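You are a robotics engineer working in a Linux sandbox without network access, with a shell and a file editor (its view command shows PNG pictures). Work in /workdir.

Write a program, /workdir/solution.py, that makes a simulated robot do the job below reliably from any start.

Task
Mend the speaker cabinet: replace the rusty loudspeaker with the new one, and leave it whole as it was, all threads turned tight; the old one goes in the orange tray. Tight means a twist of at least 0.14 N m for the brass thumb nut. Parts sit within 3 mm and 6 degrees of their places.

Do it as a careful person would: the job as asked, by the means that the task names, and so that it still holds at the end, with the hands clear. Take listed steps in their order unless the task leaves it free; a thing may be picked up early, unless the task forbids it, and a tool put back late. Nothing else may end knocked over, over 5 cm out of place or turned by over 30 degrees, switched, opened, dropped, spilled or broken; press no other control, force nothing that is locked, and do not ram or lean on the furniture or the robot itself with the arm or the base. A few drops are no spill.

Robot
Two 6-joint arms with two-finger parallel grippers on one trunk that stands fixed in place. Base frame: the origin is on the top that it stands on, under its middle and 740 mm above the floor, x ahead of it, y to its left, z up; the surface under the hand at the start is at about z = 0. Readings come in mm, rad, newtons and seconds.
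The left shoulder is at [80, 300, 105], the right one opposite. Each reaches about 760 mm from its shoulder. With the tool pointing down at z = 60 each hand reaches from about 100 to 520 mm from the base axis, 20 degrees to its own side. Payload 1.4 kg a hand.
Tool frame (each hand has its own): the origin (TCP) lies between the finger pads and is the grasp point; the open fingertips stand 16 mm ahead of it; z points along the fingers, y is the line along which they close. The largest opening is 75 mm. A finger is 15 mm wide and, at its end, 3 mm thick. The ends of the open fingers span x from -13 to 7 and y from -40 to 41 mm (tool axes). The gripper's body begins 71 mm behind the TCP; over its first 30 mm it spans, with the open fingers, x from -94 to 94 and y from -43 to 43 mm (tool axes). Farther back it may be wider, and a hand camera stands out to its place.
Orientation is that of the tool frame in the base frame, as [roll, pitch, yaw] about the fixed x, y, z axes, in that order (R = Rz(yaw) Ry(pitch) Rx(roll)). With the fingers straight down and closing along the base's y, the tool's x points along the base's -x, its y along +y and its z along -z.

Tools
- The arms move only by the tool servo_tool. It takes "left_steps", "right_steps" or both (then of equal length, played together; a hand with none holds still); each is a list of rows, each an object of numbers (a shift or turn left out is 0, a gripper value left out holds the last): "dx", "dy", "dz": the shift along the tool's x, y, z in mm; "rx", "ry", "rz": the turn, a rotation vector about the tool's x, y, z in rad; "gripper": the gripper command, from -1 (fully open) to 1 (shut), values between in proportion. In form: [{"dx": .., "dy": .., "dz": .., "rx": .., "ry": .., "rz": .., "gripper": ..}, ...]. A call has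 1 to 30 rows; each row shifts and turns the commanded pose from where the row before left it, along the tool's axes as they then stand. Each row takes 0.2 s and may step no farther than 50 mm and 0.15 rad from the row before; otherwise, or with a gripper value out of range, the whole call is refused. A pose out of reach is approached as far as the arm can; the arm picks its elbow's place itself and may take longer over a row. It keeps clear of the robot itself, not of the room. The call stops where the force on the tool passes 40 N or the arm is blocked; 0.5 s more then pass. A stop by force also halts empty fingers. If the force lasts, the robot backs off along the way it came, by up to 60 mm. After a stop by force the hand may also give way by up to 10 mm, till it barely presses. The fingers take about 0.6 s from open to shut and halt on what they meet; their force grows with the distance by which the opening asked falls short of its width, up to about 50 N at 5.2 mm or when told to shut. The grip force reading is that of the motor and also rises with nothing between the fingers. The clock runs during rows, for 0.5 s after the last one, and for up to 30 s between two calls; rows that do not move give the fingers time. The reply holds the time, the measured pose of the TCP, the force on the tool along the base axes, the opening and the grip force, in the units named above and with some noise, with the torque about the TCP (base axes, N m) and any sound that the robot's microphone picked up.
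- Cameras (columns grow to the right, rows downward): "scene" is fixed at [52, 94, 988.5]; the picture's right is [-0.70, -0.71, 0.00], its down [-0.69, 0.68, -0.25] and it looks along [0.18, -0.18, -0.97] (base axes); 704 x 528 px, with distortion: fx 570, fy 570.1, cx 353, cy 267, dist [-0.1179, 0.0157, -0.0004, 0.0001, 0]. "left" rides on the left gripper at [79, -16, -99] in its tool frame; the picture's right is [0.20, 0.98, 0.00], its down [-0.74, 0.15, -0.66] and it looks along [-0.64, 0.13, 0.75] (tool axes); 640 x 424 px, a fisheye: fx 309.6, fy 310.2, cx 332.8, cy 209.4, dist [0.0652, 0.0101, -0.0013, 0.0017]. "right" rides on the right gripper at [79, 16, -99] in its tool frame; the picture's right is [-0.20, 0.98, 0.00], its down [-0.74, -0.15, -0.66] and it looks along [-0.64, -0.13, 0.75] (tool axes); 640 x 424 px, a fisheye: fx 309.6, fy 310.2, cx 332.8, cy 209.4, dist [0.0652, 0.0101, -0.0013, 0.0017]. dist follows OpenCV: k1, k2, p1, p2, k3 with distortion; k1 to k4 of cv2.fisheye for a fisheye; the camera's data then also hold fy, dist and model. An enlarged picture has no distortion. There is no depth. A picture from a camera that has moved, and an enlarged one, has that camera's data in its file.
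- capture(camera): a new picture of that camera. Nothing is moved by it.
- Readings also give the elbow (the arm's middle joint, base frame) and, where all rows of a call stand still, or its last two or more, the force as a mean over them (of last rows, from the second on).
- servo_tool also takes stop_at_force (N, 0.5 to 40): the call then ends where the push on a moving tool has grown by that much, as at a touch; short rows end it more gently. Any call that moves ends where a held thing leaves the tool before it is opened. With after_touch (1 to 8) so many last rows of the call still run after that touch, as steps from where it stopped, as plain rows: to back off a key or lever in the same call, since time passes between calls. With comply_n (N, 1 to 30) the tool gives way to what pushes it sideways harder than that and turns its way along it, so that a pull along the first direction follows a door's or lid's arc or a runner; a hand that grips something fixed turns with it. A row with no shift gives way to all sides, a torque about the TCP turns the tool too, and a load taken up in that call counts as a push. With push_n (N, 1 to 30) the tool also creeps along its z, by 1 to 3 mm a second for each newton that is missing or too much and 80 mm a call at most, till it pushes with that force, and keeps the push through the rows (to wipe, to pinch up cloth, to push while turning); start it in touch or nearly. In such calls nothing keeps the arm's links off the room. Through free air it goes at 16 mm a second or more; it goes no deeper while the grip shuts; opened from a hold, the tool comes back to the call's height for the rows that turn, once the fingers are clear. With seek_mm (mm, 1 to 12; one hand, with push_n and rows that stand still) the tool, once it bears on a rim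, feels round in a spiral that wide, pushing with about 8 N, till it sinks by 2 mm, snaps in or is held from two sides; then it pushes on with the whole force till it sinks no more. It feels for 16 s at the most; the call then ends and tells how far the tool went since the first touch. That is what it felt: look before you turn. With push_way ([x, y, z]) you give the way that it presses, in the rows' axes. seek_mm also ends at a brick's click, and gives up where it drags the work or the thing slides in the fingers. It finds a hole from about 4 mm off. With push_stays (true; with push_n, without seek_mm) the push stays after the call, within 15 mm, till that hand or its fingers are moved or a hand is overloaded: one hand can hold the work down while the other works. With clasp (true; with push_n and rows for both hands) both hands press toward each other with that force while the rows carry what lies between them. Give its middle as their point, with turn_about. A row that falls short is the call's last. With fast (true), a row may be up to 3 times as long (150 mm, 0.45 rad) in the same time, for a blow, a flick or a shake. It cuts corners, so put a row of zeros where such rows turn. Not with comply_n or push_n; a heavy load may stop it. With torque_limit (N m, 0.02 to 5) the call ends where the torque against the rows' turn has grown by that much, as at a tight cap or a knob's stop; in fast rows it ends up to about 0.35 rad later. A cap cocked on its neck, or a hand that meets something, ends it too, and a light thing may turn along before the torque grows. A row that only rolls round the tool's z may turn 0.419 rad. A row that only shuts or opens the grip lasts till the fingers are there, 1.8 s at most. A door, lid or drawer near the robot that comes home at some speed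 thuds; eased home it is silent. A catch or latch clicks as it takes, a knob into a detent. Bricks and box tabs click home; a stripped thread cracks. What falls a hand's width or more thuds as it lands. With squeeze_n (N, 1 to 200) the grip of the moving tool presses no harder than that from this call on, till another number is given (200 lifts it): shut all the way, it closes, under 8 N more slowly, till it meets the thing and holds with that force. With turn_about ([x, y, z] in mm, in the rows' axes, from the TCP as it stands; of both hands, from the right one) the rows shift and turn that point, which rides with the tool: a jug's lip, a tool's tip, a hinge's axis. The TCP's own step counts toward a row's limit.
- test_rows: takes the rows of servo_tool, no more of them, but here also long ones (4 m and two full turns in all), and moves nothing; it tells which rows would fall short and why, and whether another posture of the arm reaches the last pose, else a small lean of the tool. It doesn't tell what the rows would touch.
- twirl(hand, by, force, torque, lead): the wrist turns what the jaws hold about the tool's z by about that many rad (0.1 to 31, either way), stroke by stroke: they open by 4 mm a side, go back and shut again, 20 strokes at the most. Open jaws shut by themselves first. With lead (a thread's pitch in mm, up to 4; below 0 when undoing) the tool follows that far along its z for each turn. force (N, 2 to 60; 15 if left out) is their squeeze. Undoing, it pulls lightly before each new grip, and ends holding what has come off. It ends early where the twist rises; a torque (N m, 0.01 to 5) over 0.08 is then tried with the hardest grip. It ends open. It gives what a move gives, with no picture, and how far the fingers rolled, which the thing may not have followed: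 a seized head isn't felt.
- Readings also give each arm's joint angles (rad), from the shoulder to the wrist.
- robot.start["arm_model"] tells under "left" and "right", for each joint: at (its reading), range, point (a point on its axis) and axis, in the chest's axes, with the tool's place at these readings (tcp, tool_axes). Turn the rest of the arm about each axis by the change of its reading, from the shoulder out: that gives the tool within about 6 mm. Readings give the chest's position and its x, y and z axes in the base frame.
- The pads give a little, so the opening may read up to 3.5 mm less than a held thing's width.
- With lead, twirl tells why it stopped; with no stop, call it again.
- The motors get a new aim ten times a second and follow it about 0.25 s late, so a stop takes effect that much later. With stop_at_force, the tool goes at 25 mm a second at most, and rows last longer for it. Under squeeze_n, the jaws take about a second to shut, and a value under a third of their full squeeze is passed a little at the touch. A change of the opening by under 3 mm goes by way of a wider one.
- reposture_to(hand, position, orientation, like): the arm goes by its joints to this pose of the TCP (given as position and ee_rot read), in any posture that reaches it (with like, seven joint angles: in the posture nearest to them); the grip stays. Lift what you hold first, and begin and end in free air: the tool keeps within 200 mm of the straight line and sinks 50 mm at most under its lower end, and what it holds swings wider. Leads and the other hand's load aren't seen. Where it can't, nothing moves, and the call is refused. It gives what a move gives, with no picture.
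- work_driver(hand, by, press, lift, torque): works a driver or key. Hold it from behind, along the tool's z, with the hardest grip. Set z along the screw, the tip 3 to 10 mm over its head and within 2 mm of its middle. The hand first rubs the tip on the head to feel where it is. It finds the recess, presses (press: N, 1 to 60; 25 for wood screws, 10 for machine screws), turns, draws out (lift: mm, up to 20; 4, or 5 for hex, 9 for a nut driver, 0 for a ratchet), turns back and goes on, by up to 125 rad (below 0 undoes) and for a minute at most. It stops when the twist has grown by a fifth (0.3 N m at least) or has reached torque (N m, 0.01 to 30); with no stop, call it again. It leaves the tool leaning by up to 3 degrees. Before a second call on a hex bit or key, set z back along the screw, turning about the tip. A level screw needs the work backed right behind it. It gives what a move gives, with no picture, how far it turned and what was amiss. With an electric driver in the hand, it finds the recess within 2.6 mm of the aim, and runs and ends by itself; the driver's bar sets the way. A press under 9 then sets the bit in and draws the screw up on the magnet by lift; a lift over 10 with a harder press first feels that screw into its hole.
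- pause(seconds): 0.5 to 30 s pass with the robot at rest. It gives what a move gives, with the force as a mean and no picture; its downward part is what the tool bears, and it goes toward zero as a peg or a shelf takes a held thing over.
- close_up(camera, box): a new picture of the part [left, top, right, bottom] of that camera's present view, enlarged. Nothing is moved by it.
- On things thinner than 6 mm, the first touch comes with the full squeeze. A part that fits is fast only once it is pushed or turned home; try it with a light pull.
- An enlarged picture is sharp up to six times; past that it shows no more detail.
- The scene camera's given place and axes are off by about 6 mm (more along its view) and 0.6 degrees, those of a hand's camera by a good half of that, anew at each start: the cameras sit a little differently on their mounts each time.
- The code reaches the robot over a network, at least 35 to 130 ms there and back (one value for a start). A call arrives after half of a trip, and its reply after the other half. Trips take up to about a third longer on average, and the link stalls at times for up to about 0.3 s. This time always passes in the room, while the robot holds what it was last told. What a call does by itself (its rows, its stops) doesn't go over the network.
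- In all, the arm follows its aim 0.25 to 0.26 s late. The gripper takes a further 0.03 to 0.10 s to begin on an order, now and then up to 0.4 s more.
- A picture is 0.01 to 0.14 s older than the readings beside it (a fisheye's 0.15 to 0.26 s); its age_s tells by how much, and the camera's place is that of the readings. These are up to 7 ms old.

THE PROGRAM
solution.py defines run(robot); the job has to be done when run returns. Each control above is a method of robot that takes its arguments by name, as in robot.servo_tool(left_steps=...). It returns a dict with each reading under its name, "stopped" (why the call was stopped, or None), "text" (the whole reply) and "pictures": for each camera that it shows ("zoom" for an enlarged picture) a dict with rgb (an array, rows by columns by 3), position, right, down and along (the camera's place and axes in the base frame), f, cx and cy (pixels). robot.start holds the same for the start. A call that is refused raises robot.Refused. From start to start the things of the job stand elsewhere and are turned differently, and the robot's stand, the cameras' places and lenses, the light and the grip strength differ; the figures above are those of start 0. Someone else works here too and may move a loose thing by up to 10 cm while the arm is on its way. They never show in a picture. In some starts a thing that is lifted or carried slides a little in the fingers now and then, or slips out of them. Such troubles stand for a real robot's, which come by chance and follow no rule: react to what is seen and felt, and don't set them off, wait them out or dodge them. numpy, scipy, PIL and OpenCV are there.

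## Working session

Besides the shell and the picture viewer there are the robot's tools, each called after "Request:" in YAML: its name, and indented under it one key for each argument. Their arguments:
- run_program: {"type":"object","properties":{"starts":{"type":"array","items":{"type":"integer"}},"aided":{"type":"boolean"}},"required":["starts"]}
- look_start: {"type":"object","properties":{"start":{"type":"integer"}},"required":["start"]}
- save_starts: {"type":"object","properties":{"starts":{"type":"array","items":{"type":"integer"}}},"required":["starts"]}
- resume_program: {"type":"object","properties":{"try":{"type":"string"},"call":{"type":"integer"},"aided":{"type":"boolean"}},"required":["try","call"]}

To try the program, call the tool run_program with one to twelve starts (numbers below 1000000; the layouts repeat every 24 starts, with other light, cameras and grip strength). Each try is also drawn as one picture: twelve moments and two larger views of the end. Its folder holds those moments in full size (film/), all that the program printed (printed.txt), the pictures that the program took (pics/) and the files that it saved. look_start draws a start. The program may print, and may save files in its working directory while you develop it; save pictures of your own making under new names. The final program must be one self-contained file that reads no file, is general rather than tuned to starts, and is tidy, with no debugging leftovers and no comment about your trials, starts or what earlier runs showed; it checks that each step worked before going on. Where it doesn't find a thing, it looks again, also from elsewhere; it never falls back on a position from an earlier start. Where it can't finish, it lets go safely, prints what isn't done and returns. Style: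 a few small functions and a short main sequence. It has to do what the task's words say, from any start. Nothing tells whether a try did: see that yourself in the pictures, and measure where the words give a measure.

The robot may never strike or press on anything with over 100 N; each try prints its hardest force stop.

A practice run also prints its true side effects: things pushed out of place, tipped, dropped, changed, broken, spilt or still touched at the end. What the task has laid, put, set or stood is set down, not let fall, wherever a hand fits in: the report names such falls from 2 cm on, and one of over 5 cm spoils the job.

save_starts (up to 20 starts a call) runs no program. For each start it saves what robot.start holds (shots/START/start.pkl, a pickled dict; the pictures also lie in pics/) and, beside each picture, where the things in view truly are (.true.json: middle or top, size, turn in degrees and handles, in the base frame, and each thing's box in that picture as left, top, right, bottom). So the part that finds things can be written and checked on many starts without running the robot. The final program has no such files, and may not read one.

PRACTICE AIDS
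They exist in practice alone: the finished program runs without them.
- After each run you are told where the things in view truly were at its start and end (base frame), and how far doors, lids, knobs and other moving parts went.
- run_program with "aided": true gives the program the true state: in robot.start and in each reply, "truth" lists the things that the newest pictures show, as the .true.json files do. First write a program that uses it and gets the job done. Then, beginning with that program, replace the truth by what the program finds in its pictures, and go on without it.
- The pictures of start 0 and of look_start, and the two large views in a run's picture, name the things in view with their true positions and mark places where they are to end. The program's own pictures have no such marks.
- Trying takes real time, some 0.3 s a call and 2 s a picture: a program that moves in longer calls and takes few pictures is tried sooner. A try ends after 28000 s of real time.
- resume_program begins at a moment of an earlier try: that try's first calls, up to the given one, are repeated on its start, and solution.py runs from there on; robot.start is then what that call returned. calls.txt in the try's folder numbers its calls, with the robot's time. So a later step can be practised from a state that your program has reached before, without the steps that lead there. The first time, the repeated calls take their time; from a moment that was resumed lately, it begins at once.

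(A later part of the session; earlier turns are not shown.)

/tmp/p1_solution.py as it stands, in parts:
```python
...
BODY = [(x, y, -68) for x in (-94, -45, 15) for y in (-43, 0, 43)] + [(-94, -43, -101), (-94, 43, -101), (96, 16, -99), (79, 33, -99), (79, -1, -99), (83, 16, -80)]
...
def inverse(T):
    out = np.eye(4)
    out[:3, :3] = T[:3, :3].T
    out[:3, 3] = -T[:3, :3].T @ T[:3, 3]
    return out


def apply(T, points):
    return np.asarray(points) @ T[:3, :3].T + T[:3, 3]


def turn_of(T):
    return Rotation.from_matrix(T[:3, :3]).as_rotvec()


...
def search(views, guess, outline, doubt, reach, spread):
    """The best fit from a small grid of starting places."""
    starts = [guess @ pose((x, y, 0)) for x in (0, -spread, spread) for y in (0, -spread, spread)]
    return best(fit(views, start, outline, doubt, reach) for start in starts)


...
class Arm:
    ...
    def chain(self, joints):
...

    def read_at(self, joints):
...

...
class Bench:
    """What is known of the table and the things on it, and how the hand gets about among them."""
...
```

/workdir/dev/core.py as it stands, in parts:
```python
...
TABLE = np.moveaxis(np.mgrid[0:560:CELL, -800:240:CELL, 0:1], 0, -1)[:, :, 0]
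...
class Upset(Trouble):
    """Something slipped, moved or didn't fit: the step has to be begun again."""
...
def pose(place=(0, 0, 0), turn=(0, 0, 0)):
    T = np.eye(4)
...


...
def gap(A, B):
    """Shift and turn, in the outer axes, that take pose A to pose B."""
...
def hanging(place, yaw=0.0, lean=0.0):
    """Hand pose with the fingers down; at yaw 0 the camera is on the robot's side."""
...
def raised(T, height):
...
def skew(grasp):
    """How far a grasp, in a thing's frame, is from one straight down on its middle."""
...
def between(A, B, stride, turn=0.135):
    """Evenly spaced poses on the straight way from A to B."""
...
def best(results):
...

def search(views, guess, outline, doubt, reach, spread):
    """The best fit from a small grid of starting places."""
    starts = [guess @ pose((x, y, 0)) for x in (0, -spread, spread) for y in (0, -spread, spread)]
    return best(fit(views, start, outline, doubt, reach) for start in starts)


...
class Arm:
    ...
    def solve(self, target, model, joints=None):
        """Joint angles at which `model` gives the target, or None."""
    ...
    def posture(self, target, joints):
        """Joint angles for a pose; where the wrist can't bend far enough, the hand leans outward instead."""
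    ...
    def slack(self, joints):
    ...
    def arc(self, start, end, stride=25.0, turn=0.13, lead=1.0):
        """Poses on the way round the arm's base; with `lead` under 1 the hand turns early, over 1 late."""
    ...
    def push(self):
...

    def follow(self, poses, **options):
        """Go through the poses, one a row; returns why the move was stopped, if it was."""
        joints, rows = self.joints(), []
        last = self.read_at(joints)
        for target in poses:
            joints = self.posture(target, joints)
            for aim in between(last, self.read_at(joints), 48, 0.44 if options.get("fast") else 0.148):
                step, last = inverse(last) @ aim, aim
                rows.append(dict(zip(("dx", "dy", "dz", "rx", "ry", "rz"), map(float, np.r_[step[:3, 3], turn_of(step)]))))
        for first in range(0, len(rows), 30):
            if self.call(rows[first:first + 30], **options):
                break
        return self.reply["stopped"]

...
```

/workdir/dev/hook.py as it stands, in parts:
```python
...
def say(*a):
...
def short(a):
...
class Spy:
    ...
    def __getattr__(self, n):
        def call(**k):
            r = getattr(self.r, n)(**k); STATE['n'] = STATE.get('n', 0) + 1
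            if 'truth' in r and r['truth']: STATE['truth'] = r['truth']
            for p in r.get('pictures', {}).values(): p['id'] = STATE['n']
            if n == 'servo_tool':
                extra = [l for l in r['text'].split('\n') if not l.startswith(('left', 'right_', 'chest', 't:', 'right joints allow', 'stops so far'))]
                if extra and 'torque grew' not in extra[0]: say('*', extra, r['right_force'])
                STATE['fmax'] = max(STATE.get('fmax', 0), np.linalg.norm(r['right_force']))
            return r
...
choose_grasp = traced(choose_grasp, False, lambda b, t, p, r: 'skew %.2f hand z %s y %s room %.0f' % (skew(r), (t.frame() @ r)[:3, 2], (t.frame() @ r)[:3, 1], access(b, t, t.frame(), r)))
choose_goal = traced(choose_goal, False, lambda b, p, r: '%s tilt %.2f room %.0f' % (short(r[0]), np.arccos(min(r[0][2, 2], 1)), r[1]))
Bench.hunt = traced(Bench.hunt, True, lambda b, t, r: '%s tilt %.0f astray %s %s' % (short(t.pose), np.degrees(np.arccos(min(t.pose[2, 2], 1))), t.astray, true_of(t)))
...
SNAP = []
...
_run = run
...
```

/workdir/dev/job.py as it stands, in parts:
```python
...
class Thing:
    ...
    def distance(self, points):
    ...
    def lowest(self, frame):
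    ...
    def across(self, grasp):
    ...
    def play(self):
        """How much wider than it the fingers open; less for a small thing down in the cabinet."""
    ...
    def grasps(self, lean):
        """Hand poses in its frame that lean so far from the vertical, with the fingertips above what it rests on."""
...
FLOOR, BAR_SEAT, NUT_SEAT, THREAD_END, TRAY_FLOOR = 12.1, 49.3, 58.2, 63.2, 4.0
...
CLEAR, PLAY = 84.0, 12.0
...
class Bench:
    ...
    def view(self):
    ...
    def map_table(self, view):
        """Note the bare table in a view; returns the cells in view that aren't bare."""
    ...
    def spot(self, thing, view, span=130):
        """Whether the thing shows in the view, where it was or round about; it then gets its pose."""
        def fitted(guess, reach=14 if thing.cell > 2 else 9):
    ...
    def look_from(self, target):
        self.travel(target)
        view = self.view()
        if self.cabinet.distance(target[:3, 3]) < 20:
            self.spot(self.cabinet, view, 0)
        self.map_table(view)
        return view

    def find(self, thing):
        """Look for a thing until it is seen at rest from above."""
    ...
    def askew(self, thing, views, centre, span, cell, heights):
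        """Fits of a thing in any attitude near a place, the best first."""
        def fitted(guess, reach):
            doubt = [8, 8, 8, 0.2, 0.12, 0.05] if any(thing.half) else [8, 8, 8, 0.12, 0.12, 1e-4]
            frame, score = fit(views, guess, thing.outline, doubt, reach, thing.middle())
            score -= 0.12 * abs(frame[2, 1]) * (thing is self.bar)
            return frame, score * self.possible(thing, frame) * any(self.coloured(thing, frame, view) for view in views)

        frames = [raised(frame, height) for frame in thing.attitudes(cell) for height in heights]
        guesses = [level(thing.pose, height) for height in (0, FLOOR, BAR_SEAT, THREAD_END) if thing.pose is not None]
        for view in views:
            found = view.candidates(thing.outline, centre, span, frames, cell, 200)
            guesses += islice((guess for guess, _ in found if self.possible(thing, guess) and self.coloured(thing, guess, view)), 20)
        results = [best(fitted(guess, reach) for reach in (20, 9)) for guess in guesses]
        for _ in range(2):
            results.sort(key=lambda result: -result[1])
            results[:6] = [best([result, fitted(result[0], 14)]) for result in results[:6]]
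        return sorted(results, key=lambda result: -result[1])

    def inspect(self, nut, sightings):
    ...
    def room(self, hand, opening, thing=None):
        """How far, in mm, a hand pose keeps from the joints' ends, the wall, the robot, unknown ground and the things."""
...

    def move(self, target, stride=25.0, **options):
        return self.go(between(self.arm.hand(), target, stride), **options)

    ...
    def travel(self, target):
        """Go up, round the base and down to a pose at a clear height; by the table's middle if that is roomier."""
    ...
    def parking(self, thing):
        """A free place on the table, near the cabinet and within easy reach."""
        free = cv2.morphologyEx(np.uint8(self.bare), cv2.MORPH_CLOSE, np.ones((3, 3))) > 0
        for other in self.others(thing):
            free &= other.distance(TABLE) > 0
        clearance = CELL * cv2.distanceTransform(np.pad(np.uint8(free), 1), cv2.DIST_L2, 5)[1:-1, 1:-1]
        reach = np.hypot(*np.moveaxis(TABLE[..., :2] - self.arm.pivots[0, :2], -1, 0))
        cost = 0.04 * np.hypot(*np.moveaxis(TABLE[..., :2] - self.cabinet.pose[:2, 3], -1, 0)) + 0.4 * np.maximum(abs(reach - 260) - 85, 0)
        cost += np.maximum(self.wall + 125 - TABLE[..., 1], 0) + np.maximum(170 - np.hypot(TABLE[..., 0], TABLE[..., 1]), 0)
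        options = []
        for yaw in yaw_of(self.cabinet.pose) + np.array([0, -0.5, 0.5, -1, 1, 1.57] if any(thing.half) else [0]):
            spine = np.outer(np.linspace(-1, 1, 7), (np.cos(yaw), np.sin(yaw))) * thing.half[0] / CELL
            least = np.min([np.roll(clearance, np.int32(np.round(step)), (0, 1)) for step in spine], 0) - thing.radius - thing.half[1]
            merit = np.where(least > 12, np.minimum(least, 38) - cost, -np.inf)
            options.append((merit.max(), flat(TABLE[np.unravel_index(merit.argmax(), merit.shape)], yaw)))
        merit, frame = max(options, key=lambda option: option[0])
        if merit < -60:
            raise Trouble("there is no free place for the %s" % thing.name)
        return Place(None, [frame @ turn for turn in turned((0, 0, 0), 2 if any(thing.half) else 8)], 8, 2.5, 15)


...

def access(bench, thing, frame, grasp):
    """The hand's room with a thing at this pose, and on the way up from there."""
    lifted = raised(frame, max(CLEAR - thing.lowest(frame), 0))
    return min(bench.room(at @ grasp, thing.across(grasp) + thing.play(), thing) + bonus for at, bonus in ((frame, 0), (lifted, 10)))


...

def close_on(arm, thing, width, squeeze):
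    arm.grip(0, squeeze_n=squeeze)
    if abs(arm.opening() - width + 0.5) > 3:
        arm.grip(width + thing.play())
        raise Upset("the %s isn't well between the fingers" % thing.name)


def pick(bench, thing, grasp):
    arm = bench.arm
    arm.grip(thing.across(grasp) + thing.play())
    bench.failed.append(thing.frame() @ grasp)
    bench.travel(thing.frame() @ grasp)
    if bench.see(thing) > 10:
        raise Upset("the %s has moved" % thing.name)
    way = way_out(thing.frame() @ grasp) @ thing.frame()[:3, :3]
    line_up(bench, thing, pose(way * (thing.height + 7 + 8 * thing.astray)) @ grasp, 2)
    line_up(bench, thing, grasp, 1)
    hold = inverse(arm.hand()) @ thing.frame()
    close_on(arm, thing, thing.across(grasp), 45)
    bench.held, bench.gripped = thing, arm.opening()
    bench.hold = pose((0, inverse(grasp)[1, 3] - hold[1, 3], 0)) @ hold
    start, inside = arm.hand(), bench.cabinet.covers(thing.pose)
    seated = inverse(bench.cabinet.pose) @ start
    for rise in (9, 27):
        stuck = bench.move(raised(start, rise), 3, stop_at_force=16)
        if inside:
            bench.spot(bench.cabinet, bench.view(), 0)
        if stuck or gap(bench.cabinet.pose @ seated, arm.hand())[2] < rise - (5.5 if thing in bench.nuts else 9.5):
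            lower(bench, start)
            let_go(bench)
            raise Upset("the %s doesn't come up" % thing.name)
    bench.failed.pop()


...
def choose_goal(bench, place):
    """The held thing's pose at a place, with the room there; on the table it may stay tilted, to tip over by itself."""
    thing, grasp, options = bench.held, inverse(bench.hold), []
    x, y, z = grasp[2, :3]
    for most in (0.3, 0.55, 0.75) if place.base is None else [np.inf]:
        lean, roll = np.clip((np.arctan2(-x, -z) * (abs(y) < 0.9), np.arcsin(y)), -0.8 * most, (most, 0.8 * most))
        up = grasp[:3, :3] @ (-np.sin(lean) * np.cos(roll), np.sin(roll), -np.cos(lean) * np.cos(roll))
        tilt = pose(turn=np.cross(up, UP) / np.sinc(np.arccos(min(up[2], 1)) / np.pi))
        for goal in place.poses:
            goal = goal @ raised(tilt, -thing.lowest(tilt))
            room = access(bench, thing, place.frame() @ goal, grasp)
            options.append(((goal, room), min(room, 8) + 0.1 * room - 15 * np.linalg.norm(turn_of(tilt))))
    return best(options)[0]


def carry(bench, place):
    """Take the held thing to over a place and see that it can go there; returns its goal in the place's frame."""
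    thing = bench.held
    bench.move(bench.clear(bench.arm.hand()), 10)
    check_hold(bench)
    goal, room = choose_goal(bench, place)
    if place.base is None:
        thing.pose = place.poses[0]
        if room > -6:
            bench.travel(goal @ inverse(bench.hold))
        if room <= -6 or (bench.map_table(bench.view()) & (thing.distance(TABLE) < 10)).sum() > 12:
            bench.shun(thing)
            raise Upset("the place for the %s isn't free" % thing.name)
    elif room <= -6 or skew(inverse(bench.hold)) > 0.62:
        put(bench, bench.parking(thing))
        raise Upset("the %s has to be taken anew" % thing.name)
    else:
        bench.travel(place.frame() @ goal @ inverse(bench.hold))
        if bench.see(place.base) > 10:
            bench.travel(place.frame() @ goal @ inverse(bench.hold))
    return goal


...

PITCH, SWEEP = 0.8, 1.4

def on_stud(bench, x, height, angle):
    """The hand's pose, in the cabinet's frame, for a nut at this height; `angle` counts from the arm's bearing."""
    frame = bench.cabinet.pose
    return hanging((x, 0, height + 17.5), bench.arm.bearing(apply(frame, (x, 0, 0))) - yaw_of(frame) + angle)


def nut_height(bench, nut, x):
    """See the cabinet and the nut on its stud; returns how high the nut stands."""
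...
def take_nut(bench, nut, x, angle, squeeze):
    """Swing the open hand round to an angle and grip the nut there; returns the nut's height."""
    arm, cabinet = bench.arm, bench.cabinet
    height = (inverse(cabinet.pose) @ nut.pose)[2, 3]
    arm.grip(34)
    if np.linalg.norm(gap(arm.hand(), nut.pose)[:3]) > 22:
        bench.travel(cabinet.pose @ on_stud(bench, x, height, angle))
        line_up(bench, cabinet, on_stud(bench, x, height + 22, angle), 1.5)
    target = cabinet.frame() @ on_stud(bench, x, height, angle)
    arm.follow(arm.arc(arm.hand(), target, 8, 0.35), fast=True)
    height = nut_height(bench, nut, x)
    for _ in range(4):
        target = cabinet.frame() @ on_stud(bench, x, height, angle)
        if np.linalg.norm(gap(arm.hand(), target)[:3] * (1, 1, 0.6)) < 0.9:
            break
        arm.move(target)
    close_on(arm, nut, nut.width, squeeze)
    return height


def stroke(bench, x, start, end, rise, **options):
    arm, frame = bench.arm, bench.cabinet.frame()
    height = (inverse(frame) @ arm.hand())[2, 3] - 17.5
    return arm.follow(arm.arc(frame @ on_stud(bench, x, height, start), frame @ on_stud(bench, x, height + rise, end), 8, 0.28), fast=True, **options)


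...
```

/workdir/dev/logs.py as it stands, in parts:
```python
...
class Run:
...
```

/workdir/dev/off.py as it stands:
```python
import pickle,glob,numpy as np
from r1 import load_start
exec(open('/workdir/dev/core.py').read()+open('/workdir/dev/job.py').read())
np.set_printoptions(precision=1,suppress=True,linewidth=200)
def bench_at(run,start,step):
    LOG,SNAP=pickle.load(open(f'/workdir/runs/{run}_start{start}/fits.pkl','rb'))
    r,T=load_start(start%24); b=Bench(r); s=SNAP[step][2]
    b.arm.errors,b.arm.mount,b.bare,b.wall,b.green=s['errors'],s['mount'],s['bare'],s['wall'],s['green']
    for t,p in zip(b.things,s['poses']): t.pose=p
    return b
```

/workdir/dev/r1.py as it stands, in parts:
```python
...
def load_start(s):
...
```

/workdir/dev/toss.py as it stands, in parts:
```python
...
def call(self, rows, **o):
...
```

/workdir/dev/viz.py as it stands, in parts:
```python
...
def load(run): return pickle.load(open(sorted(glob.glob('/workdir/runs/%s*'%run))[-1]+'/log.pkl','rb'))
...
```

```bash
cd /workdir/dev; cat > o21.py <<'E'
from off import *
import re,collections
P=pickle.load(open('/workdir/runs/033_start19/probe.pkl','rb'))
r,T=load_start(19); b=Bench(r); arm=b.arm
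ok=np.array([t.startswith('every') for *_,t in P]); last=np.array(['no clear posture' in t for *_,t in P]); room=np.array([p[2] for p in P])
for lo in range(-35,30,5):
    m=(room>=lo)&(room<lo+5); print(lo,m.sum(),ok[m].mean().round(2),last[m].mean().round(2))
rows=[]
for (h,q,rm,t),o,l in zip(P,ok,last):
    if l and rm>3:
        body=np.vstack([apply(h,BODY),apply(h@inverse(arm.read_at(q))@arm.chain(q)[3],arm.wrist)])
        ro=np.hypot(*body[:,:2].T); rb=np.hypot(*(body[:,:2]-arm.pivots[0,:2]).T)
        print(h[:3,3].round(),q.round(1),round(rm),'post',ro.min().round(),body[ro.argmin()].round(),'base',rb.min().round(),body[rb.argmin()].round(),re.search(r'short by (\S+)',t)[1])
E
python3 o21.py | head -70
```

```text
-35 73 0.14 0.86
-30 77 0.16 0.83
-25 81 0.25 0.75
-20 64 0.2 0.8
-15 61 0.3 0.7
-10 85 0.33 0.66
-5 85 0.33 0.67
0 73 0.48 0.52
5 78 0.42 0.54
10 93 0.61 0.39
15 125 0.5 0.38
20 104 0.7 0.29
25 201 0.91 0.08
[ 169. -295.   37.] [ 0.3 -0.5  2.6  1.1  1.6 -0.7] 7 post 262.0 [ 178. -192.  105.] base 62.0 [ 101. -347.  136.] 44.0
[  31. -196.   17.] [ 2.3 -0.1  2.5  1.1  1.8 -0.5] 9 post 138.0 [ -23. -136.   62.] base 64.0 [  55. -237.  139.] 28.0
[ 100. -189.   37.] [ 1.6 -0.6  2.6  1.2  1.6 -1.5] 16 post 108.0 [  24. -105.  174.] base 71.0 [  52. -229.  105.] 4.0
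[  44. -181.   17.] [ 2.  -0.5  2.6  1.   1.6 -1. ] 20 post 88.0 [ -9. -88. 154.] base 75.0 [  53. -225.   85.] 25.0
[ 108. -185.   17.] [ 2.  -0.3  2.7  1.   1.9 -1. ] 25 post 82.0 [ -5. -82. 164.] base 80.0 [  90. -227.   85.] 15.0
[  94. -155.   37.] [ 1.9 -0.7  2.7  1.   2.3  1.2] 23 post 110.0 [  26. -107.  179.] base 78.0 [  69. -222.   77.] 4.0
[104. -83.  17.] [ 1.2 -0.6  2.8  0.2  1.3 -0.3] 19 post 86.0 [ 60. -62. 131.] base 87.0 [  95. -221.   24.] 5.0
[ 121. -219.   17.] [ 0.3 -0.5  2.7  1.1  1.4  1. ] 4 post 175.0 [  77. -157.  133.] base 59.0 [  91. -250.   87.] 45.0
[  79. -193.   17.] [ 1.1 -0.6  2.7  1.2  1.2 -1.8] 14 post 140.0 [  34. -136.  117.] base 70.0 [  55. -231.   97.] 22.0
[  44. -163.   37.] [ 1.8 -0.8  2.6  0.9  1.8  0.6] 14 post 96.0 [ 28. -92. 137.] base 69.0 [  -0. -266.   95.] 14.0
[  14. -116.   17.] [ 2.1  0.2  2.2  1.1  1.8 -0.6] 9 post 59.0 [-32. -50.  62.] base 143.0 [  33. -159.  139.] 70.0
[ 103. -209.   17.] [ 1.  -0.7  2.7  1.1  1.8  1.6] 5 post 136.0 [  37. -131.   98.] base 61.0 [ 107. -262.   93.] 10.0
[ 100. -209.   37.] [ 0.9 -0.5  2.6  1.1  1.6  0.6] 5 post 187.0 [  73. -172.  105.] base 60.0 [  99. -254.  105.] 9.0
[  65. -148.   17.] [ 2.1 -0.   2.4  1.   1.9 -0.8] 12 post 62.0 [-53. -31. 158.] base 115.0 [  89. -189.  139.] 56.0
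[ 112. -176.   17.] [ 1.9 -0.3  2.6  1.   1.9 -1. ] 19 post 69.0 [  5. -69. 165.] base 90.0 [  94. -216.   85.] 48.0
[  98. -179.   17.] [ 1.2 -0.6  2.6  1.   1.8  1.2] 25 post 141.0 [   3. -141.   98.] base 80.0 [  67. -221.   81.] 28.0
[  56. -195.  100.] [ 2.1 -0.4  2.3  1.4  1.7 -0.7] 11 post 88.0 [-34. -81. 270.] base 66.0 [  43. -236.  170.] 8.0
[  36. -205.   17.] [ 1.3 -0.1  2.5  1.1  1.4  0.4] 17 post 102.0 [ 97. -32. 151.] base 79.0 [  78. -223.   85.] 15.0
[  90. -194.   17.] [ 1.4 -0.7  2.7  1.   1.4 -0.8] 3 post 121.0 [ 73. -96. 171.] base 58.0 [ 118. -293.   98.] 9.0
[  24. -139.   17.] [ 2.1 -0.3  2.5  0.9  1.6 -1.5] 25 post 75.0 [-29. -68. 154.] base 122.0 [  -1. -195.   85.] 50.0
[  23. -156.   37.] [ 1.6 -0.4  2.5  1.   1.6  1. ] 10 post 60.0 [ 32. -51. 174.] base 103.0 [  33. -201.  105.] 53.0
[ 152. -227.   17.] [ 1.  -0.6  2.7  1.1  1.6 -1.4] 22 post 172.0 [ 111. -132.   85.] base 78.0 [  90. -228.   85.] 39.0
[  95. -165.   37.] [ 1.9 -0.4  2.6  1.1  1.8 -1.3] 25 post 78.0 [ 23. -75. 215.] base 96.0 [  37. -207.   95.] 45.0
[ 120. -211.   17.] [ 0.7 -0.7  2.7  1.1  1.2 -1.5] 3 post 183.0 [ 121. -138.  117.] base 58.0 [ 109. -269.   73.] 11.0
[  42. -179.   37.] [ 2.  -0.4  2.5  1.1  1.6 -0.7] 15 post 73.0 [ -2. -72. 174.] base 70.0 [ 100. -242.  136.] 60.0
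[  39. -150.   17.] [ 1.4 -0.1  2.4  1.   1.4  0.7] 25 post 90.0 [ 89. -14. 188.] base 116.0 [  64. -185.   87.] 29.0
[  26. -177.   17.] [ 1.7 -0.3  2.5  0.9  1.6  0.5] 8 post 58.0 [  5. -58. 154.] base 80.0 [  -3. -251.  116.] 46.0
[ 114. -193.   17.] [ 1.9 -0.3  2.6  1.   1.9 -0.9] 20 post 70.0 [ 15. -69. 161.] base 76.0 [  89. -230.   85.] 14.0
[ 46. -63.  37.] [ 1.4 -0.6  2.7  0.3  1.2 -0.4] 6 post 56.0 [ 36. -43. 151.] base 110.0 [  90. -194.   44.] 88.0
[  48. -159.   17.] [ 2.1  0.   2.4  1.   1.8 -0.6] 19 post 69.0 [-56. -41.  99.] base 97.0 [  65. -203.  139.] 12.0
[ 120. -170.   17.] [ 1.3 -0.3  2.5  0.9  1.6 -0.5] 7 post 105.0 [ 62. -85.  85.] base 62.0 [ 101. -253.  116.] 52.0
[ 109. -191.   17.] [ 1.5 -0.5  2.6  1.   1.6 -1.2] 24 post 100.0 [ 44. -90. 154.] base 79.0 [ 106. -236.   85.] 17.0
[100. -44.  17.] [ 1.4  0.2  2.   0.9  1.6 -0.2] 4 post 54.0 [54. -1. 85.] base 162.0 [  89. -141.  116.] 9.0
[ 101. -145.   17.] [ 1.8 -0.3  2.6  0.9  1.8 -1.4] 19 post 69.0 [ 34. -59. 197.] base 111.0 [  45. -190.   75.] 29.0
[  34. -205.   37.] [ 1.5 -0.1  2.4  1.2  1.4  0.3] 15 post 65.0 [ 62. -21. 170.] base 76.0 [  19. -236.  159.] 57.0
[ 118. -183.   17.] [ 1.3 -0.6  2.7  1.   2.   1.3] 21 post 126.0 [ 84. -93. 167.] base 76.0 [  76. -226.   73.] 25.0
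[ 139. -225.   37.] [ 0.7 -0.7  2.6  1.1  1.7  0.7] 4 post 192.0 [  44. -187.  118.] base 59.0 [ 109. -267.  101.] 8.0
[  68. -162.   17.] [ 1.7 -0.7  2.7  0.9  1.9  1. ] 23 post 97.0 [  8. -97. 178.] base 78.0 [  63. -222.   73.] 24.0
[  37. -168.   17.] [ 1.3 -0.2  2.5  1.   1.4  0.8] 25 post 102.0 [ 95. -39. 188.] base 95.0 [  58. -205.   87.] 61.0
[  63. -178.   17.] [ 0.9 -0.4  2.7  1.2  0.9 -2. ] 17 post 143.0 [  60. -129.  131.] base 72.0 [  99. -240.   57.] 55.0
[  89. -159.   17.] [ 1.6 -0.3  2.5  0.9  1.6 -0.8] 4 post 54.0 [ 24. -49. 154.] base 94.0 [ 127. -235.  116.] 46.0
[ 109. -228.  100.] [ 1.7 -0.3  2.3  1.5  1.8 -0.5] 3 post 60.0 [  9. -59. 235.] base 49.0 [ 103. -275.  222.] 21.0
[  69. -189.   17.] [ 1.3 -0.5  2.6  1.2  1.2 -2. ] 13 post 135.0 [ 96. -95. 201.] base 68.0 [  60. -233.   97.] 23.0
[  91. -160.   17.] [ 1.4 -0.5  2.6  1.   1.4 -1.4] 25 post 95.0 [ 65. -70. 163.] base 100.0 [ 104. -210.   81.] 3.0
[  34. -203.  100.] [ 1.2 -0.3  2.3  1.5  1.3  0.6] 12 post 147.0 [135. -59. 237.] base 67.0 [  67. -234.  168.] 23.0
[  77. -184.   37.] [ 1.  -0.3  2.5  1.1  1.4  0.7] 25 post 156.0 [  62. -143.  107.] base 81.0 [  90. -225.  107.] 32.0
[ 164. -308.   17.] [-0.5 -0.6  2.7  1.1  1.6  1.1] 7 post 280.0 [ 182. -212.  116.] base 62.0 [ 121. -292.   85.] 51.0
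[  80. -198.  120.] [ 1.7 -0.6  2.3  1.5  1.6 -1. ] 11 post 102.0 [  -2. -102.  257.] base 59.0 [  75. -243.  188.] 10.0
[ 124. -211.   17.] [ 1.3 -0.6  2.7  1.   1.6 -1.1] 11 post 127.0 [ 85. -94. 154.] base 66.0 [ 106. -253.   85.] 57.0
[ 93. -44.  17.] [1.4 0.6 1.7 1.3 1.6 0. ] 8 post 58.0 [ 52. -25.  85.] base 210.0 [ 70. -91. 146.] 11.0
[  49. -182.   37.] [ 1.3 -0.6  2.6  1.2  1.6  1.5] 15 post 134.0 [ -21. -133.  136.] base 70.0 [  83. -234.  105.] 7.0
[ 122. -176.   37.] [ 1.  -0.5  2.5  1.1  1.8  1.5] 25 post 114.0 [  28. -111.  115.] base 100.0 [  78. -202.  101.] 11.0
[  32. -134.   17.] [ 2.1  0.2  2.3  1.1  1.8 -0.5] 16 post 66.0 [ -9. -66.  62.] base 122.0 [  48. -179.  139.] 57.0
[  40. -223.  100.] [ 2.1 -0.4  2.3  1.4  1.6 -0.2] 8 post 82.0 [-28. -77. 267.] base 14.0 [  54. -288.  213.] 20.0
[ 111. -204.  100.] [ 1.5 -0.7  2.4  1.4  1.6 -1.4] 11 post 117.0 [  47. -107.  237.] base 67.0 [  56. -233.  168.] 6.0
[  50. -198.  100.] [ 2.  -0.6  2.3  1.4  1.6 -0.9] 6 post 101.0 [  -1. -101.  237.] base 57.0 [  54. -243.  168.] 17.0
[  54. -194.   17.] [ 1.9 -0.5  2.6  1.2  2.   2. ] 7 post 106.0 [  28. -102.  202.] base 62.0 [  64. -238.   97.] 16.0Traceback (most recent call last):
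  File "/workdir/dev/o21.py", line 13, in <module>
    print(h[:3,3].round(),q.round(1),round(rm),'post',ro.min().round(),body[ro.argmin()].round(),'base',rb.min().round(),body[rb.argmin()].round(),re.search(r'short by (\S+)',t)[1])
    ~~~~~^^^^^^^^^^^^^^^^^^^^^^^^^^^^^^^^^^^^^^^^^^^^^^^^^^^^^^^^^^^^^^^^^^^^^^^^^^^^^^^^^^^^^^^^^^^^^^^^^^^^^^^^^^^^^^^^^^^^^^^^^^^^^^^^^^^^^^^^^^^^^^^^^^^^^^^^^^^^^^^^^^^^^^^^^^^^
BrokenPipeError: [Errno 32] Broken pipe
```

```bash
cd /workdir; grep -n "" runs/032_start117/trace.txt | sed -n '/===== bring new/,/===== bring bar/p' | cut -c1-250 | tail -32; cd dev; python3 - <<'E'
from logs import *
for s in (112,115):
    R=Run('/workdir/runs/032_start%d'%s)
    ids=sorted({l['id'] for l in R.LOG if l['id']<=21 and l['outline']=='cabinet_outline'})
    for i in ids:
        L=[l for l in R.LOG if l['id']==i and l['outline']=='cabinet_outline']; l=max(L,key=lambda l:l['score'])
        print(s,i,l['hand'][:3,3],'fit',l['frame'][:3,3],np.degrees(turn_of(l['frame'])),round(l['score'],2),sorted([round(float(k['score']),2) for k in L])[::-1][:9])
E
```

```text
257: 547.2  460   lower [-0.4 -0.1  8.3]-2.0 [-0.2  0.3  4.2]3.6 [-0.3 -2.2  1.7]3.2 [-0.8 -1.7  0.6]11.3
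258: 547.2  461   < spot cabinet  0 =  [0.86, 0.86] [304.2 -93.6  -0.5 -85.9] 
259: 548.4  463   < check_hold =  [0.67] [-3.55 -0.07 36.11] tilt [ 5.07 -0.01]
260: 551.5  465    < spot cabinet  =  [0.68, 0.68] [302.7 -97.1   1.7 -85.8] 
261: 552.4  467    < spot cabinet  =  [0.66, 0.66] [304.4 -97.2   1.5 -86. ] 
262: 553.2  469    < spot cabinet  =  [0.65, 0.65] [305.  -98.    1.4 -86.1] 
263: 554.0  471    < spot cabinet  =  [0.67, 0.67] [305.7 -96.8   1.1 -86.1] 
264: 554.0  471   < line_up cabinet [  0.3  -0.1 115.3  -0.3] 2 = None [ 0.82  1.42 -0.56 -0.1   0.29 -0.01]
265: 557.0  473    < spot cabinet  =  [0.91, 0.91] [305.6 -96.1   0.7 -86. ] 
266: 557.9  475    < spot cabinet  =  [0.88, 0.88] [304.4 -95.3   1.2 -85.8] 
267: 558.7  477    < spot cabinet  =  [0.89, 0.89] [304.2 -94.5   1.6 -85.7] 
268: 559.5  479    < spot cabinet  =  [0.88, 0.89] [304.6 -94.3   2.2 -85.8] 
269: 559.5  479   < line_up cabinet [ 0.3 -0.1 57.4 -0.3] 0.8 = None [-0.1  -0.19  0.97 -0.14  0.12 -0.33]
270: 564.8  484   lower [0.4 0.6 7.1]-2.6 [-0.5 -0.7  3.4]4.7 [-0.3 -2.5  0.8]4.2 [-0.3 -2.  -2.4]6.7 [-0.2 -2.2 -3.4]13.8
271: 564.8  485   < spot cabinet  0 =  [0.87, 0.86] [304.2 -93.6  -0.5 -85.9] 
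272: 564.8  485   > let_go
273: 571.8  493  < spot cabinet  =  [0.72, 0.64] [303.9 -96.6   1.  -85.6] 
274: 571.8  494  < spot new  =  [0.92, 0.92] [304.6 -99.1  13.4  91.3] 
275: 571.8  494  > find new
276: 573.8  496   > hunt new
277: 576.4  497    < travel [ 247.7 -166.2  111.5 -140.6] = None [ 0.85 -0.39 -0.48] 
278: 576.4  498    < spot cabinet  0 =  [0.86, 0.86] [304.9 -99.3  -0.3 -86. ] 
279: 578.1  499    < travel [ 277.7 -121.2  111.5 -140.6] = None [ 0.22 -0.44 -0.9 ] 
280: 578.1  500    < spot cabinet  0 =  [0.92, 0.92] [304.8 -97.6  -0.  -85.7] 
281: 578.1  500    askew [498, 500] ['[307. -96.   9.] 1 0.70', '[307. -96.   9.] 1 0.70'] cpu 5.1
282: 584.9  501    < travel [ 245.7 -103.4  136.5 -122.8] = None [-1.06  0.4   1.16] 
283: 584.9  502    < spot cabinet  0 =  [0.91, 0.91] [304.2 -97.4   0.1 -85.6] 
284: 586.5  503    < travel [ 215.7  -58.4  136.5 -122.8] = None [ 1.47 -1.21 -1.5 ] 
285: 586.5  504    < spot cabinet  0 =  [0.91, 0.91] [305.4 -97.7   0.2 -85.8] 
286: 586.5  504    askew [502, 504] ['[305. -97.  12.] 1 0.80', '[305. -97.  12.] 1 0.79'] cpu 4.9
287: 586.5  504   < hunt new = True [304.6 -97.1  12.1  32.3] tilt 0 astray False 
288: 586.5  504  ===== bring bar Place[ 0.   0.  49.3  0. ]
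112 2 [ 250.4 -329.7  159.5] fit [ 542.5 -236.5   -2.8] [  1.1   3.3 -69.3] 0.39 [0.39, 0.27]
112 5 [ 200.7 -229.   163.9] fit [ 222.2 -116.8   -1.3] [ -3.3  -0.7 103.8] 0.66 [0.66, 0.32]
112 8 [ 288.1 -250.1  157.2] fit [ 223.  -126.2   -3.1] [ -4.2  -2.6 103.4] 0.69 [0.69, 0.68]
112 11 [ 194.9 -164.7  149.2] fit [ 221.5 -108.9    2.3] [  1.9  -2.6 -76.3] 0.84 [0.84, 0.84, 0.84, 0.84, 0.84, 0.84, 0.75, 0.75, 0.75]
112 13 [193.5 -88.3 153.9] fit [ 220.8 -103.9    5.2] [  2.1   1.8 -74.8] 0.76 [0.76, 0.76, 0.76, 0.76, 0.75, 0.75, 0.75, 0.75, 0.75]
112 15 [222.7 -94.1 116.7] fit [ 217.9 -104.1    2.2] [  2.9  -2.6 -76. ] 0.86 [0.86, 0.86, 0.86, 0.86, 0.86, 0.86, 0.86, 0.86, 0.86]
112 17 [ 222.3 -146.7  112.9] fit [ 219.9 -106.1    4.3] [  2.1  -2.5 -76.3] 0.86 [0.86, 0.86, 0.86, 0.86, 0.86, 0.86, 0.86, 0.86, 0.86]
112 19 [ 224.3 -126.5  116.5] fit [ 219.4 -110.2   -0.4] [  1.4  -2.9 -76.5] 0.83 [0.83, 0.83, 0.83, 0.83, 0.83, 0.83, 0.83, 0.83, 0.83]
112 21 [ 243.3 -155.7  109.4] fit [ 217.9 -109.8   -1.2] [  1.6  -3.  -76. ] 0.78 [0.78, 0.78, 0.78, 0.78, 0.78, 0.78, 0.78, 0.78, 0.78]
115 2 [ 251.3 -329.3  159.7] fit [ 267.1 -290.8   -0.5] [ -1.4   2.  -92.5] 0.89 [0.89, 0.46]
115 5 [ 200.2 -230.5  165.1] fit [ 269.2 -295.2   -1.5] [ -2.    1.1 -92.4] 0.86 [0.86, 0.52]
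115 8 [ 288.6 -249.1  154.7] fit [ 269.3 -294.9   -0.9] [ -1.9   0.9 -92.7] 0.84 [0.84, 0.38]
115 11 [ 238.2 -331.9  150. ] fit [ 267.2 -289.1   -0.8] [ -1.4   2.2 -92.3] 0.9 [0.9, 0.9, 0.9, 0.9, 0.9, 0.9, 0.9, 0.9, 0.9]
115 13 [ 236.  -250.9  155.5] fit [ 268.9 -293.3   -1.9] [ -2.    1.2 -92.3] 0.85 [0.85, 0.85, 0.85, 0.85, 0.85, 0.85, 0.85, 0.85, 0.85]
115 15 [ 266.5 -259.1  114.2] fit [ 270.7 -295.2    0.1] [ -1.9   1.1 -92. ] 0.78 [0.78, 0.78, 0.78, 0.78, 0.78, 0.78, 0.78, 0.78, 0.78]
115 17 [ 270.  -310.8  116.1] fit [ 270.  -294.8   -0.7] [ -1.5   0.7 -92.3] 0.84 [0.84, 0.84, 0.84, 0.84, 0.84, 0.84, 0.84, 0.84, 0.84]
115 19 [ 266.3 -291.9  115.1] fit [ 268.9 -289.5   -0.2] [ -1.    1.8 -92.6] 0.87 [0.87, 0.87, 0.87, 0.87, 0.87, 0.87, 0.87, 0.87, 0.87]
115 21 [ 285.8 -320.7  110. ] fit [ 271.2 -290.8   -0.9] [ -1.8   5.5 -90.4] 0.61 [0.61, 0.61, 0.61, 0.61, 0.61, 0.61, 0.61, 0.61, 0.61]
```

```bash
cd /workdir; python3 - <<'E'
import glob,re,collections,numpy as np
D=collections.defaultdict(list)
for f in glob.glob('runs/03[012]_*/trace.txt')+glob.glob('runs/02[6-9]_*/trace.txt'):
    for l in open(f):
        m=re.search(r'< pick (\w+) .* F \[(\S+), (\S+), (\S+)\]',l)
        if m: D[m[1]].append(float(m[4]))
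for k,v in D.items(): print(k,len(v),np.sort(v)[:6],np.median(v),max(v))
E
```

```text
nut 341 [-16.7  -3.4  -3.3  -3.2  -3.2  -3.2] -1.8 0.7
bar 156 [-9.2 -3.3 -3.  -3.  -2.9 -2.9] -1.8 0.8
rusty 46 [-4.9 -4.7 -4.5 -4.4 -4.4 -4.1] -3.4 -1.3
new 45 [-4.7 -4.6 -4.6 -4.3 -4.2 -4.2] -3.5 -1.3
```

```bash
cd /workdir/dev; cp core.py core_v7.py; cp job.py job_v7.py; python3 - <<'E'
s=open('core.py').read()
a=s.index("    def follow(self, poses, **options):"); b=s.index("    def move(self, target, stride=25.0, **options):")
s=s[:a]+'''    def rows(self, poses, stride, turn):
        """The steps, none longer than `stride` or `turn`, that lead through the poses."""
        joints, rows = self.joints(), []
        last = self.read_at(joints)
        for target in poses:
            joints = self.posture(target, joints)
            for aim in between(last, self.read_at(joints), stride, turn):
                step, last = inverse(last) @ aim, aim
                rows.append(dict(zip(("dx", "dy", "dz", "rx", "ry", "rz"), map(float, np.r_[step[:3, 3], turn_of(step)]))))
        return rows

    def follow(self, poses, **options):
        """Go through the poses, one a row; returns why the move was stopped, if it was."""
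        rows = self.rows(poses, 48, 0.44 if options.get("fast") else 0.148)
        for first in range(0, len(rows), 30):
            if self.call(rows[first:first + 30], **options):
                break
        return self.reply["stopped"]

    def reaches(self, above, target):
        """Whether the robot lets the hand go round to one pose and down from there to another."""
        way = self.arc(self.hand(), above, 120, 0.7) + [target]
        return "fall short" not in self.robot.test_rows(right_steps=self.rows(way, 200, 1))["text"]

'''+s[b:]
open('core.py','w').write(s)

s=open('job.py').read()
# vetting
a=s.index("def access(bench, thing, frame, grasp):"); b=s.index("def close_on(")
s=s[:a]+'''def approach(thing, frame, grasp):
    """The hand's poses for a thing carried high over a pose, and lying there."""
    return raised(frame, max(CLEAR - thing.lowest(frame), 0)) @ grasp, frame @ grasp


def access(bench, thing, frame, grasp):
    """The hand's room with a thing at this pose, and on the way up from there."""
    high, low = (bench.room(hand, thing.across(grasp) + thing.play(), thing) for hand in approach(thing, frame, grasp))
    return min(high + 10, low)


def choose_grasp(bench, thing, place):
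    """The grasp with the most room where the thing is and where it goes; failing that, one that rights it most."""
    plans, frame = [], thing.frame()
    for lean in (0, 0.1, 0.2, 0.3, 0.42, 0.55, -0.2, -0.4, 0.75, -0.6):
        options = []
        for grasp in thing.grasps(lean):
            hand, here = frame @ grasp, access(bench, thing, frame, grasp)
            failures = sum(abs(gap(hand, tried) / np.repeat((15, 0.3), 3)).max() < 1 for tried in bench.failed)
            merit = min(here, 15) + 0.01 * here + 2 * min(here - 5, 0) - 15 * skew(grasp) - 25 * abs(hand[2, 1]) - 6 * failures
            if here > -4:
                options.append(((grasp, here), merit))
        allowed = (option for option in ranked(options) if bench.arm.reaches(*approach(thing, frame, option[0][0])))
        for (grasp, here), merit in islice(allowed, 3):
            there = max(access(bench, thing, place.frame() @ goal, grasp) for goal in place.poses)
            plans.append((grasp, merit - np.clip(min(here, 15) - there, 0, 25)))
        if plans and best(plans)[1] > 13 - 15 * lean and not thing.astray:
            break
    if not plans:
        raise Upset("there is no room to take the %s" % thing.name)
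    return best(plans)[0]


'''+s[b:]
s=s.replace('''            room = access(bench, thing, place.frame() @ goal, grasp)
            options.append(((goal, room), min(room, 8) + 0.1 * room - 15 * np.linalg.norm(turn_of(tilt))))
    return best(options)[0]
''','''            room = access(bench, thing, place.frame() @ goal, grasp)
            if room > -6:
                options.append((goal, min(room, 8) + 0.1 * room - 15 * np.linalg.norm(turn_of(tilt))))
    return next((goal for goal, _ in ranked(options) if bench.arm.reaches(*approach(thing, place.frame() @ goal, grasp))), None)
''').replace('''"""The held thing's pose at a place, with the room there; on the table it may stay tilted, to tip over by itself."""''',
'''"""The held thing's pose at a place, or None; on the table it may stay tilted, to tip over by itself."""''')
s=s.replace("goal, room = choose_goal(bench, place)","goal = choose_goal(bench, place)")
s=s.replace("        if room > -6:\n            bench.travel(goal @","        if goal is not None:\n            bench.travel(goal @")
s=s.replace("if room <= -6 or (bench.map_table","if goal is None or (bench.map_table").replace("elif room <= -6 or skew","elif goal is None or skew")
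s=s.replace('''            results.sort(key=lambda result: -result[1])
            results[:6] = [best([result, fitted(result[0], 14)]) for result in results[:6]]
        return sorted(results, key=lambda result: -result[1])
''','''            results = ranked(results)
            results[:6] = [best([result, fitted(result[0], 14)]) for result in results[:6]]
        return ranked(results)
''')
# cabinet search from a lookout
s=s.replace('''        if self.cabinet.distance(target[:3, 3]) < 20:
            self.spot(self.cabinet, view, 0)
''','''        if self.cabinet.distance(target[:3, 3]) < 20:
            self.spot(self.cabinet, view)
''')
# parking
s=s.replace(''' + 0.4 * np.maximum(abs(reach - 260) - 85, 0)
        cost += np.maximum(self.wall + 125 - TABLE[..., 1], 0) + np.maximum(170 - np.hypot(TABLE[..., 0], TABLE[..., 1]), 0)
''','''
        cost += np.interp(reach, (0, 175, 240, 345, 700), (80, 9, 0, 0, 140))
        cost += np.interp(np.hypot(TABLE[..., 0], TABLE[..., 1]), (0, 170, 270), (180, 10, 0))
        cost += np.maximum(self.wall + 125 - TABLE[..., 1], 0)
''')
# heavy load
s=s.replace('''        stuck = bench.move(raised(start, rise), 3, stop_at_force=16)
''','''        stuck = bench.move(raised(start, rise), 3, stop_at_force=16) or arm.push() < -11
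''')
# the nut strokes
s=s.replace("PITCH, SWEEP = 0.8, 1.4","PITCH, SWEEP, HOLD = 0.8, 1.4, 19.0")
s=s.replace("hanging((x, 0, height + 17.5), bench","hanging((x, 0, max(height, NUT_SEAT - 1) + HOLD), bench").replace("[2, 3] - 17.5","[2, 3] - HOLD")
s=s.replace('''    """Swing the open hand round to an angle and grip the nut there; returns the nut's height."""''','''    """Swing the open hand round to an angle, well above the bar, and grip the nut there; returns the nut's height."""''')
s=s.replace('''    target = cabinet.frame() @ on_stud(bench, x, height, angle)
    arm.follow(arm.arc(arm.hand(), target, 8, 0.35), fast=True)
    height = nut_height(bench, nut, x)
''','''    target = cabinet.frame() @ on_stud(bench, x, height + 4, angle)
    start = raised(arm.hand(), max(gap(arm.hand(), target)[2], 0))
    arm.follow([start] + arm.arc(start, target, 8, 0.35), fast=True)
    height = nut_height(bench, nut, x)
    if np.linalg.norm(gap(arm.hand(), nut.pose)[:2]) > 8:
        raise Upset("the hand has strayed from the thumb nut")
''')
open('job.py','w').write(s)
s=open('core.py').read()
s=s.replace('''def search(views''','''def ranked(results):
    return sorted(results, key=lambda result: -result[1])


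def search(views''')
open('core.py','w').write(s)
s=open('hook.py').read()
s=s.replace("""lambda b, p, r: '%s tilt %.2f room %.0f' % (short(r[0]), np.arccos(min(r[0][2, 2], 1)), r[1]))""","""lambda b, p, r: '' if r is None else 'tilt %.2f room %.0f' % (np.arccos(min(r[2, 2], 1)), access(b, b.held, p.frame() @ r, inverse(b.hold))))""")
s=s.replace("""            if n == 'servo_tool':""","""            if n == 'test_rows' and 'fall short' in r['text']: say('?', r['text'][28:110])
            if n == 'servo_tool':""")
open('hook.py','w').write(s)
E
grep -n "choose_goal\|17.5" toss.py drop.py smoke.py o9.py o10.py; cat smoke.py; grep -n "def take_nut" -A26 job.py
```

```text
o9.py:17:        b.held,b.hold=t,inverse(g); goal,room=choose_goal(b,P); b.held=None; t.pose=P.frame()@goal
import runpy,os,sys
sys.path.insert(0,'/workdir/dev')
from r1 import load_start
r,T=load_start(0)
class R:
    start=r.start
    class Refused(Exception): pass
    def servo_tool(s,**k): raise KeyboardInterrupt
os.makedirs('/tmp/smoke',exist_ok=True); os.chdir('/tmp/smoke')
try: runpy.run_path('/workdir/solution.py')['run'](R())
except KeyboardInterrupt: print('reached first call')
682:def take_nut(bench, nut, x, angle, squeeze):
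683-    """Swing the open hand round to an angle, well above the bar, and grip the nut there; returns the nut's height."""
684-    arm, cabinet = bench.arm, bench.cabinet
685-    height = (inverse(cabinet.pose) @ nut.pose)[2, 3]
686-    arm.grip(34)
687-    if np.linalg.norm(gap(arm.hand(), nut.pose)[:3]) > 22:
688-        bench.travel(cabinet.pose @ on_stud(bench, x, height, angle))
689-        line_up(bench, cabinet, on_stud(bench, x, height + 22, angle), 1.5)
690-    target = cabinet.frame() @ on_stud(bench, x, height + 4, angle)
691-    start = raised(arm.hand(), max(gap(arm.hand(), target)[2], 0))
692-    arm.follow([start] + arm.arc(start, target, 8, 0.35), fast=True)
693-    height = nut_height(bench, nut, x)
694-    if np.linalg.norm(gap(arm.hand(), nut.pose)[:2]) > 8:
695-        raise Upset("the hand has strayed from the thumb nut")
696-    for _ in range(4):
697-        target = cabinet.frame() @ on_stud(bench, x, height, angle)
698-        if np.linalg.norm(gap(arm.hand(), target)[:3] * (1, 1, 0.6)) < 0.9:
699-            break
700-        arm.move(target)
701-    close_on(arm, nut, nut.width, squeeze)
702-    return height
703-
704-
705-def stroke(bench, x, start, end, rise, **options):
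706-    arm, frame = bench.arm, bench.cabinet.frame()
707-    height = (inverse(frame) @ arm.hand())[2, 3] - HOLD
708-    return arm.follow(arm.arc(frame @ on_stud(bench, x, height, start), frame @ on_stud(bench, x, height + rise, end), 8, 0.28), fast=True, **options)
```

```bash
cd /workdir/dev; python3 - <<'E'
s=open('job.py').read()
s=s.replace("""    if np.linalg.norm(gap(arm.hand(), nut.pose)[:3]) > 22:
""","""    if np.linalg.norm(gap(arm.hand(), raised(nut.pose, HOLD))[:3]) > 9:
""")
open('job.py','w').write(s)
E
cat > resume.py <<'E'


# ================================================================ DEV ONLY: resume
def resumed(run_dir, step, layout):
    def run2(robot):
        spy = Spy(robot)
        start = dict(pickle.load(open('/workdir/shots/%d/start.pkl' % layout, 'rb')))
        start.update({k: v for k, v in robot.capture(camera='right').items()})
        start.update({k: v for k, v in robot.pause(seconds=0.5).items() if k != 'pictures'})
        spy.start = start
        snap = pickle.load(open(run_dir + '/fits.pkl', 'rb'))[1][step][2]
        count = [0]
        global persist
        inner = persist
        def skip(bench, *a):
            count[0] += 1
            if count[0] == 1:
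                bench.arm.errors, bench.arm.mount, bench.bare, bench.wall, bench.green = (snap[k] for k in ('errors', 'mount', 'bare', 'wall', 'green'))
                for t, p in zip(bench.things, snap['poses']): t.pose = p
                bench.map_table(bench.view())
            if step < count[0] <= LAST: return inner(bench, *a)
        persist = skip
        try: _run(spy)
        finally:
            say('end fmax', STATE.get('fmax')); pickle.dump((LOG, SNAP), open('fits.pkl', 'wb'))
    return run2
E
cat > /tmp/r.py <<'E'
LAST = 7
run = resumed('/workdir/runs/032_start115', 6, 19)
E
./mk core.py job.py hook.py resume.py /tmp/r.py; sed -n 486,494p ../runs/032_start115/calls.txt
```

```text
486 622.9 s capture
487 626.3 s servo_tool
488 626.4 s capture
489 629.1 s servo_tool
490 630.5 s servo_tool
491 632.5 s servo_tool
492 632.6 s capture
493 635.3 s servo_tool
494 635.4 s capture
```

Request:
resume_program:
  try: "032_start115"
  call: 492

```text
start 115: the program ran to its end; ended at 734 s after 140 calls; force stops 0; side effects: none; picture: runs/034_start115/film.png
truly, at the start (base frame, mm): speaker cabinet middle [273.0, -292.0, 36.0], turned -93.0 degrees; new loudspeaker middle [152.0, -484.0, 19.0], turned -124.0 degrees; clamp bar middle [273.0, -292.0, 53.0], turned -93.0 degrees; brass thumb nut middle [276.0, -232.0, 64.0], turned -93.0 degrees; brass thumb nut middle [269.0, -352.0, 64.0], turned -93.0 degrees; rusty loudspeaker middle [273.0, -292.0, 30.0], turned -93.0 degrees; orange tray top [285.0, -103.0, 4.0], turned -90.0 degrees; valve radio chassis middle [300.0, 320.0, 44.0], turned -90.0 degrees; loudspeaker leaflet middle [534.0, -340.0, 133.0], turned -78.0 degrees; purple coil middle [412.0, 100.0, 36.0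], turned -80.0 degrees; fuse plug middle [348.0, 100.0, 23.0], turned -90.0 degrees; green coil middle [476.0, 100.0, 36.0], turned -65.0 degrees; valve chassis leaflet middle [634.0, 320.0, 133.0], turned -90.0 degrees; dial bulb middle [284.0, 100.0, 27.0], turned -90.0 degrees; orange tray middle [285.0, -103.0, 13.0], turned -90.0 degrees; coil block middle [350.0, 65.0, 10.0], turned -90.0 degrees
truly, at the end (base frame, mm): speaker cabinet middle [274.0, -292.0, 36.0], turned -94.0 degrees; new loudspeaker middle [275.0, -293.0, 30.0], turned -154.0 degrees; clamp bar middle [71.0, -162.0, 5.0], turned -90.0 degrees; brass thumb nut middle [261.0, -446.0, 7.0], turned 56.0 degrees; brass thumb nut middle [323.0, -450.0, 7.0], turned 56.0 degrees; rusty loudspeaker middle [284.0, -103.0, 23.0], turned -135.0 degrees; orange tray top [285.0, -103.0, 4.0], turned -90.0 degrees; valve radio chassis middle [300.0, 320.0, 44.0], turned -90.0 degrees; orange tray middle [285.0, -103.0, 13.0], turned -90.0 degrees; purple coil middle [412.0, 100.0, 36.0], turned -80.0 degrees; fuse plug middle [348.0, 100.0, 23.0], turned -90.0 degrees; green coil middle [476.0, 100.0, 36.0], turned -65.0 degrees; valve chassis leaflet middle [634.0, 320.0, 133.0], turned -90.0 degrees; dial bulb middle [284.0, 100.0, 27.0], turned -90.0 degrees; coil block middle [350.0, 65.0, 10.0], turned -90.0 degrees; brown fluted knob middle [220.0, 100.0, 30.0], turned -90.0 degrees
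Starting over: there is no room to take the clamp bar
Starting over: there is no room to take the clamp bar
Starting over: there is no room to take the clamp bar
Starting over: there is no room to take the clamp bar
Starting over: there is no room to take the clamp bar
Starting over: there is no room to take the clamp bar
Starting over: there is no room to take the clamp bar
Starting over: there is no room to take the clamp bar
Starting over: there is no room to take the clamp bar
Starting over: there is no room to take the clamp bar
Starting over: there is no room to take the clamp bar
Starting over: there is no room to take the clamp bar
Stopped: it failed again and again. Not done: put the clamp bar on; screw a thumb nut tight; screw a thumb nut tight.
```

```bash
cd /workdir/dev; grep "? " ../runs/034_start115/trace.txt | cut -c14-110 | sort | uniq -c | sort -rn | head -8; cat > /tmp/r.py <<'E'
LAST = 7
def bring(bench, thing, place):
    arm = bench.arm
    bench.find(thing); f = thing.frame(); out = []
    bench.travel(hanging((170, -200, 140), 0.7, 0))
    for yaw in (0, -0.4, 0.4, -0.8, 0.8):
        for x in (-50, -25, 0, 25, 50):
            row = []
            for lean in (-0.75, -0.6, -0.4, -0.2, 0, 0.2, 0.42):
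                g = pose((x, 0, 6)) @ hanging((0, 0, 0), yaw + np.pi, lean) @ pose((0, 0, -11.5))
                hi, lo = approach(thing, f, g)
                q = arm.solve(lo, arm.true_at)
                if q is None or arm.slack(q) < 0: row.append('  jl   '); continue
                try: a, c = arm.reaches(hi, hi), arm.reaches(raised(lo, 20), lo)
                except Exception as e: row.append('  ex   '); continue
                row.append('%s%s%3.0f/%3.0f' % ('H' if a else '-', 'L' if c else '-', bench.room(hi, 32, thing), bench.room(lo, 32, thing)))
            say(yaw, x, (f @ pose((x, 0, 0)))[1, 3].round(), ' | '.join(row))
run = resumed('/workdir/runs/032_start115', 6, 19)
E
./mk core.py job.py hook.py resume.py /tmp/r.py
```

```text
      6  ?  row 3 (row 3: the arm would meet the robot's body; short by 52.0 mm and 0.0 rad; 
      5  ?  row 2 (row 2: the arm would meet the robot's body; short by 53.0 mm and 0.0 rad; 
      3  ?  row 3 (row 3: the arm would meet the robot's body; short by 78.0 mm and 0.0 rad; 
      3  ?  row 3 (row 3: the arm would meet the robot's body; short by 77.0 mm and 0.0 rad; 
      3  ?  row 3 (row 3: the arm would meet the robot's body; short by 61.0 mm and 0.122 rad
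      3  ?  row 3 (row 3: the arm would meet the robot's body; short by 48.0 mm and 0.0 rad; 
      3  ?  row 3 (row 3: the arm would meet the robot's body; short by 17.0 mm and 0.0 rad; 
      3  ?  row 2 (row 2: the arm would meet the robot's body; short by 19.0 mm and 0.0 rad; 
```

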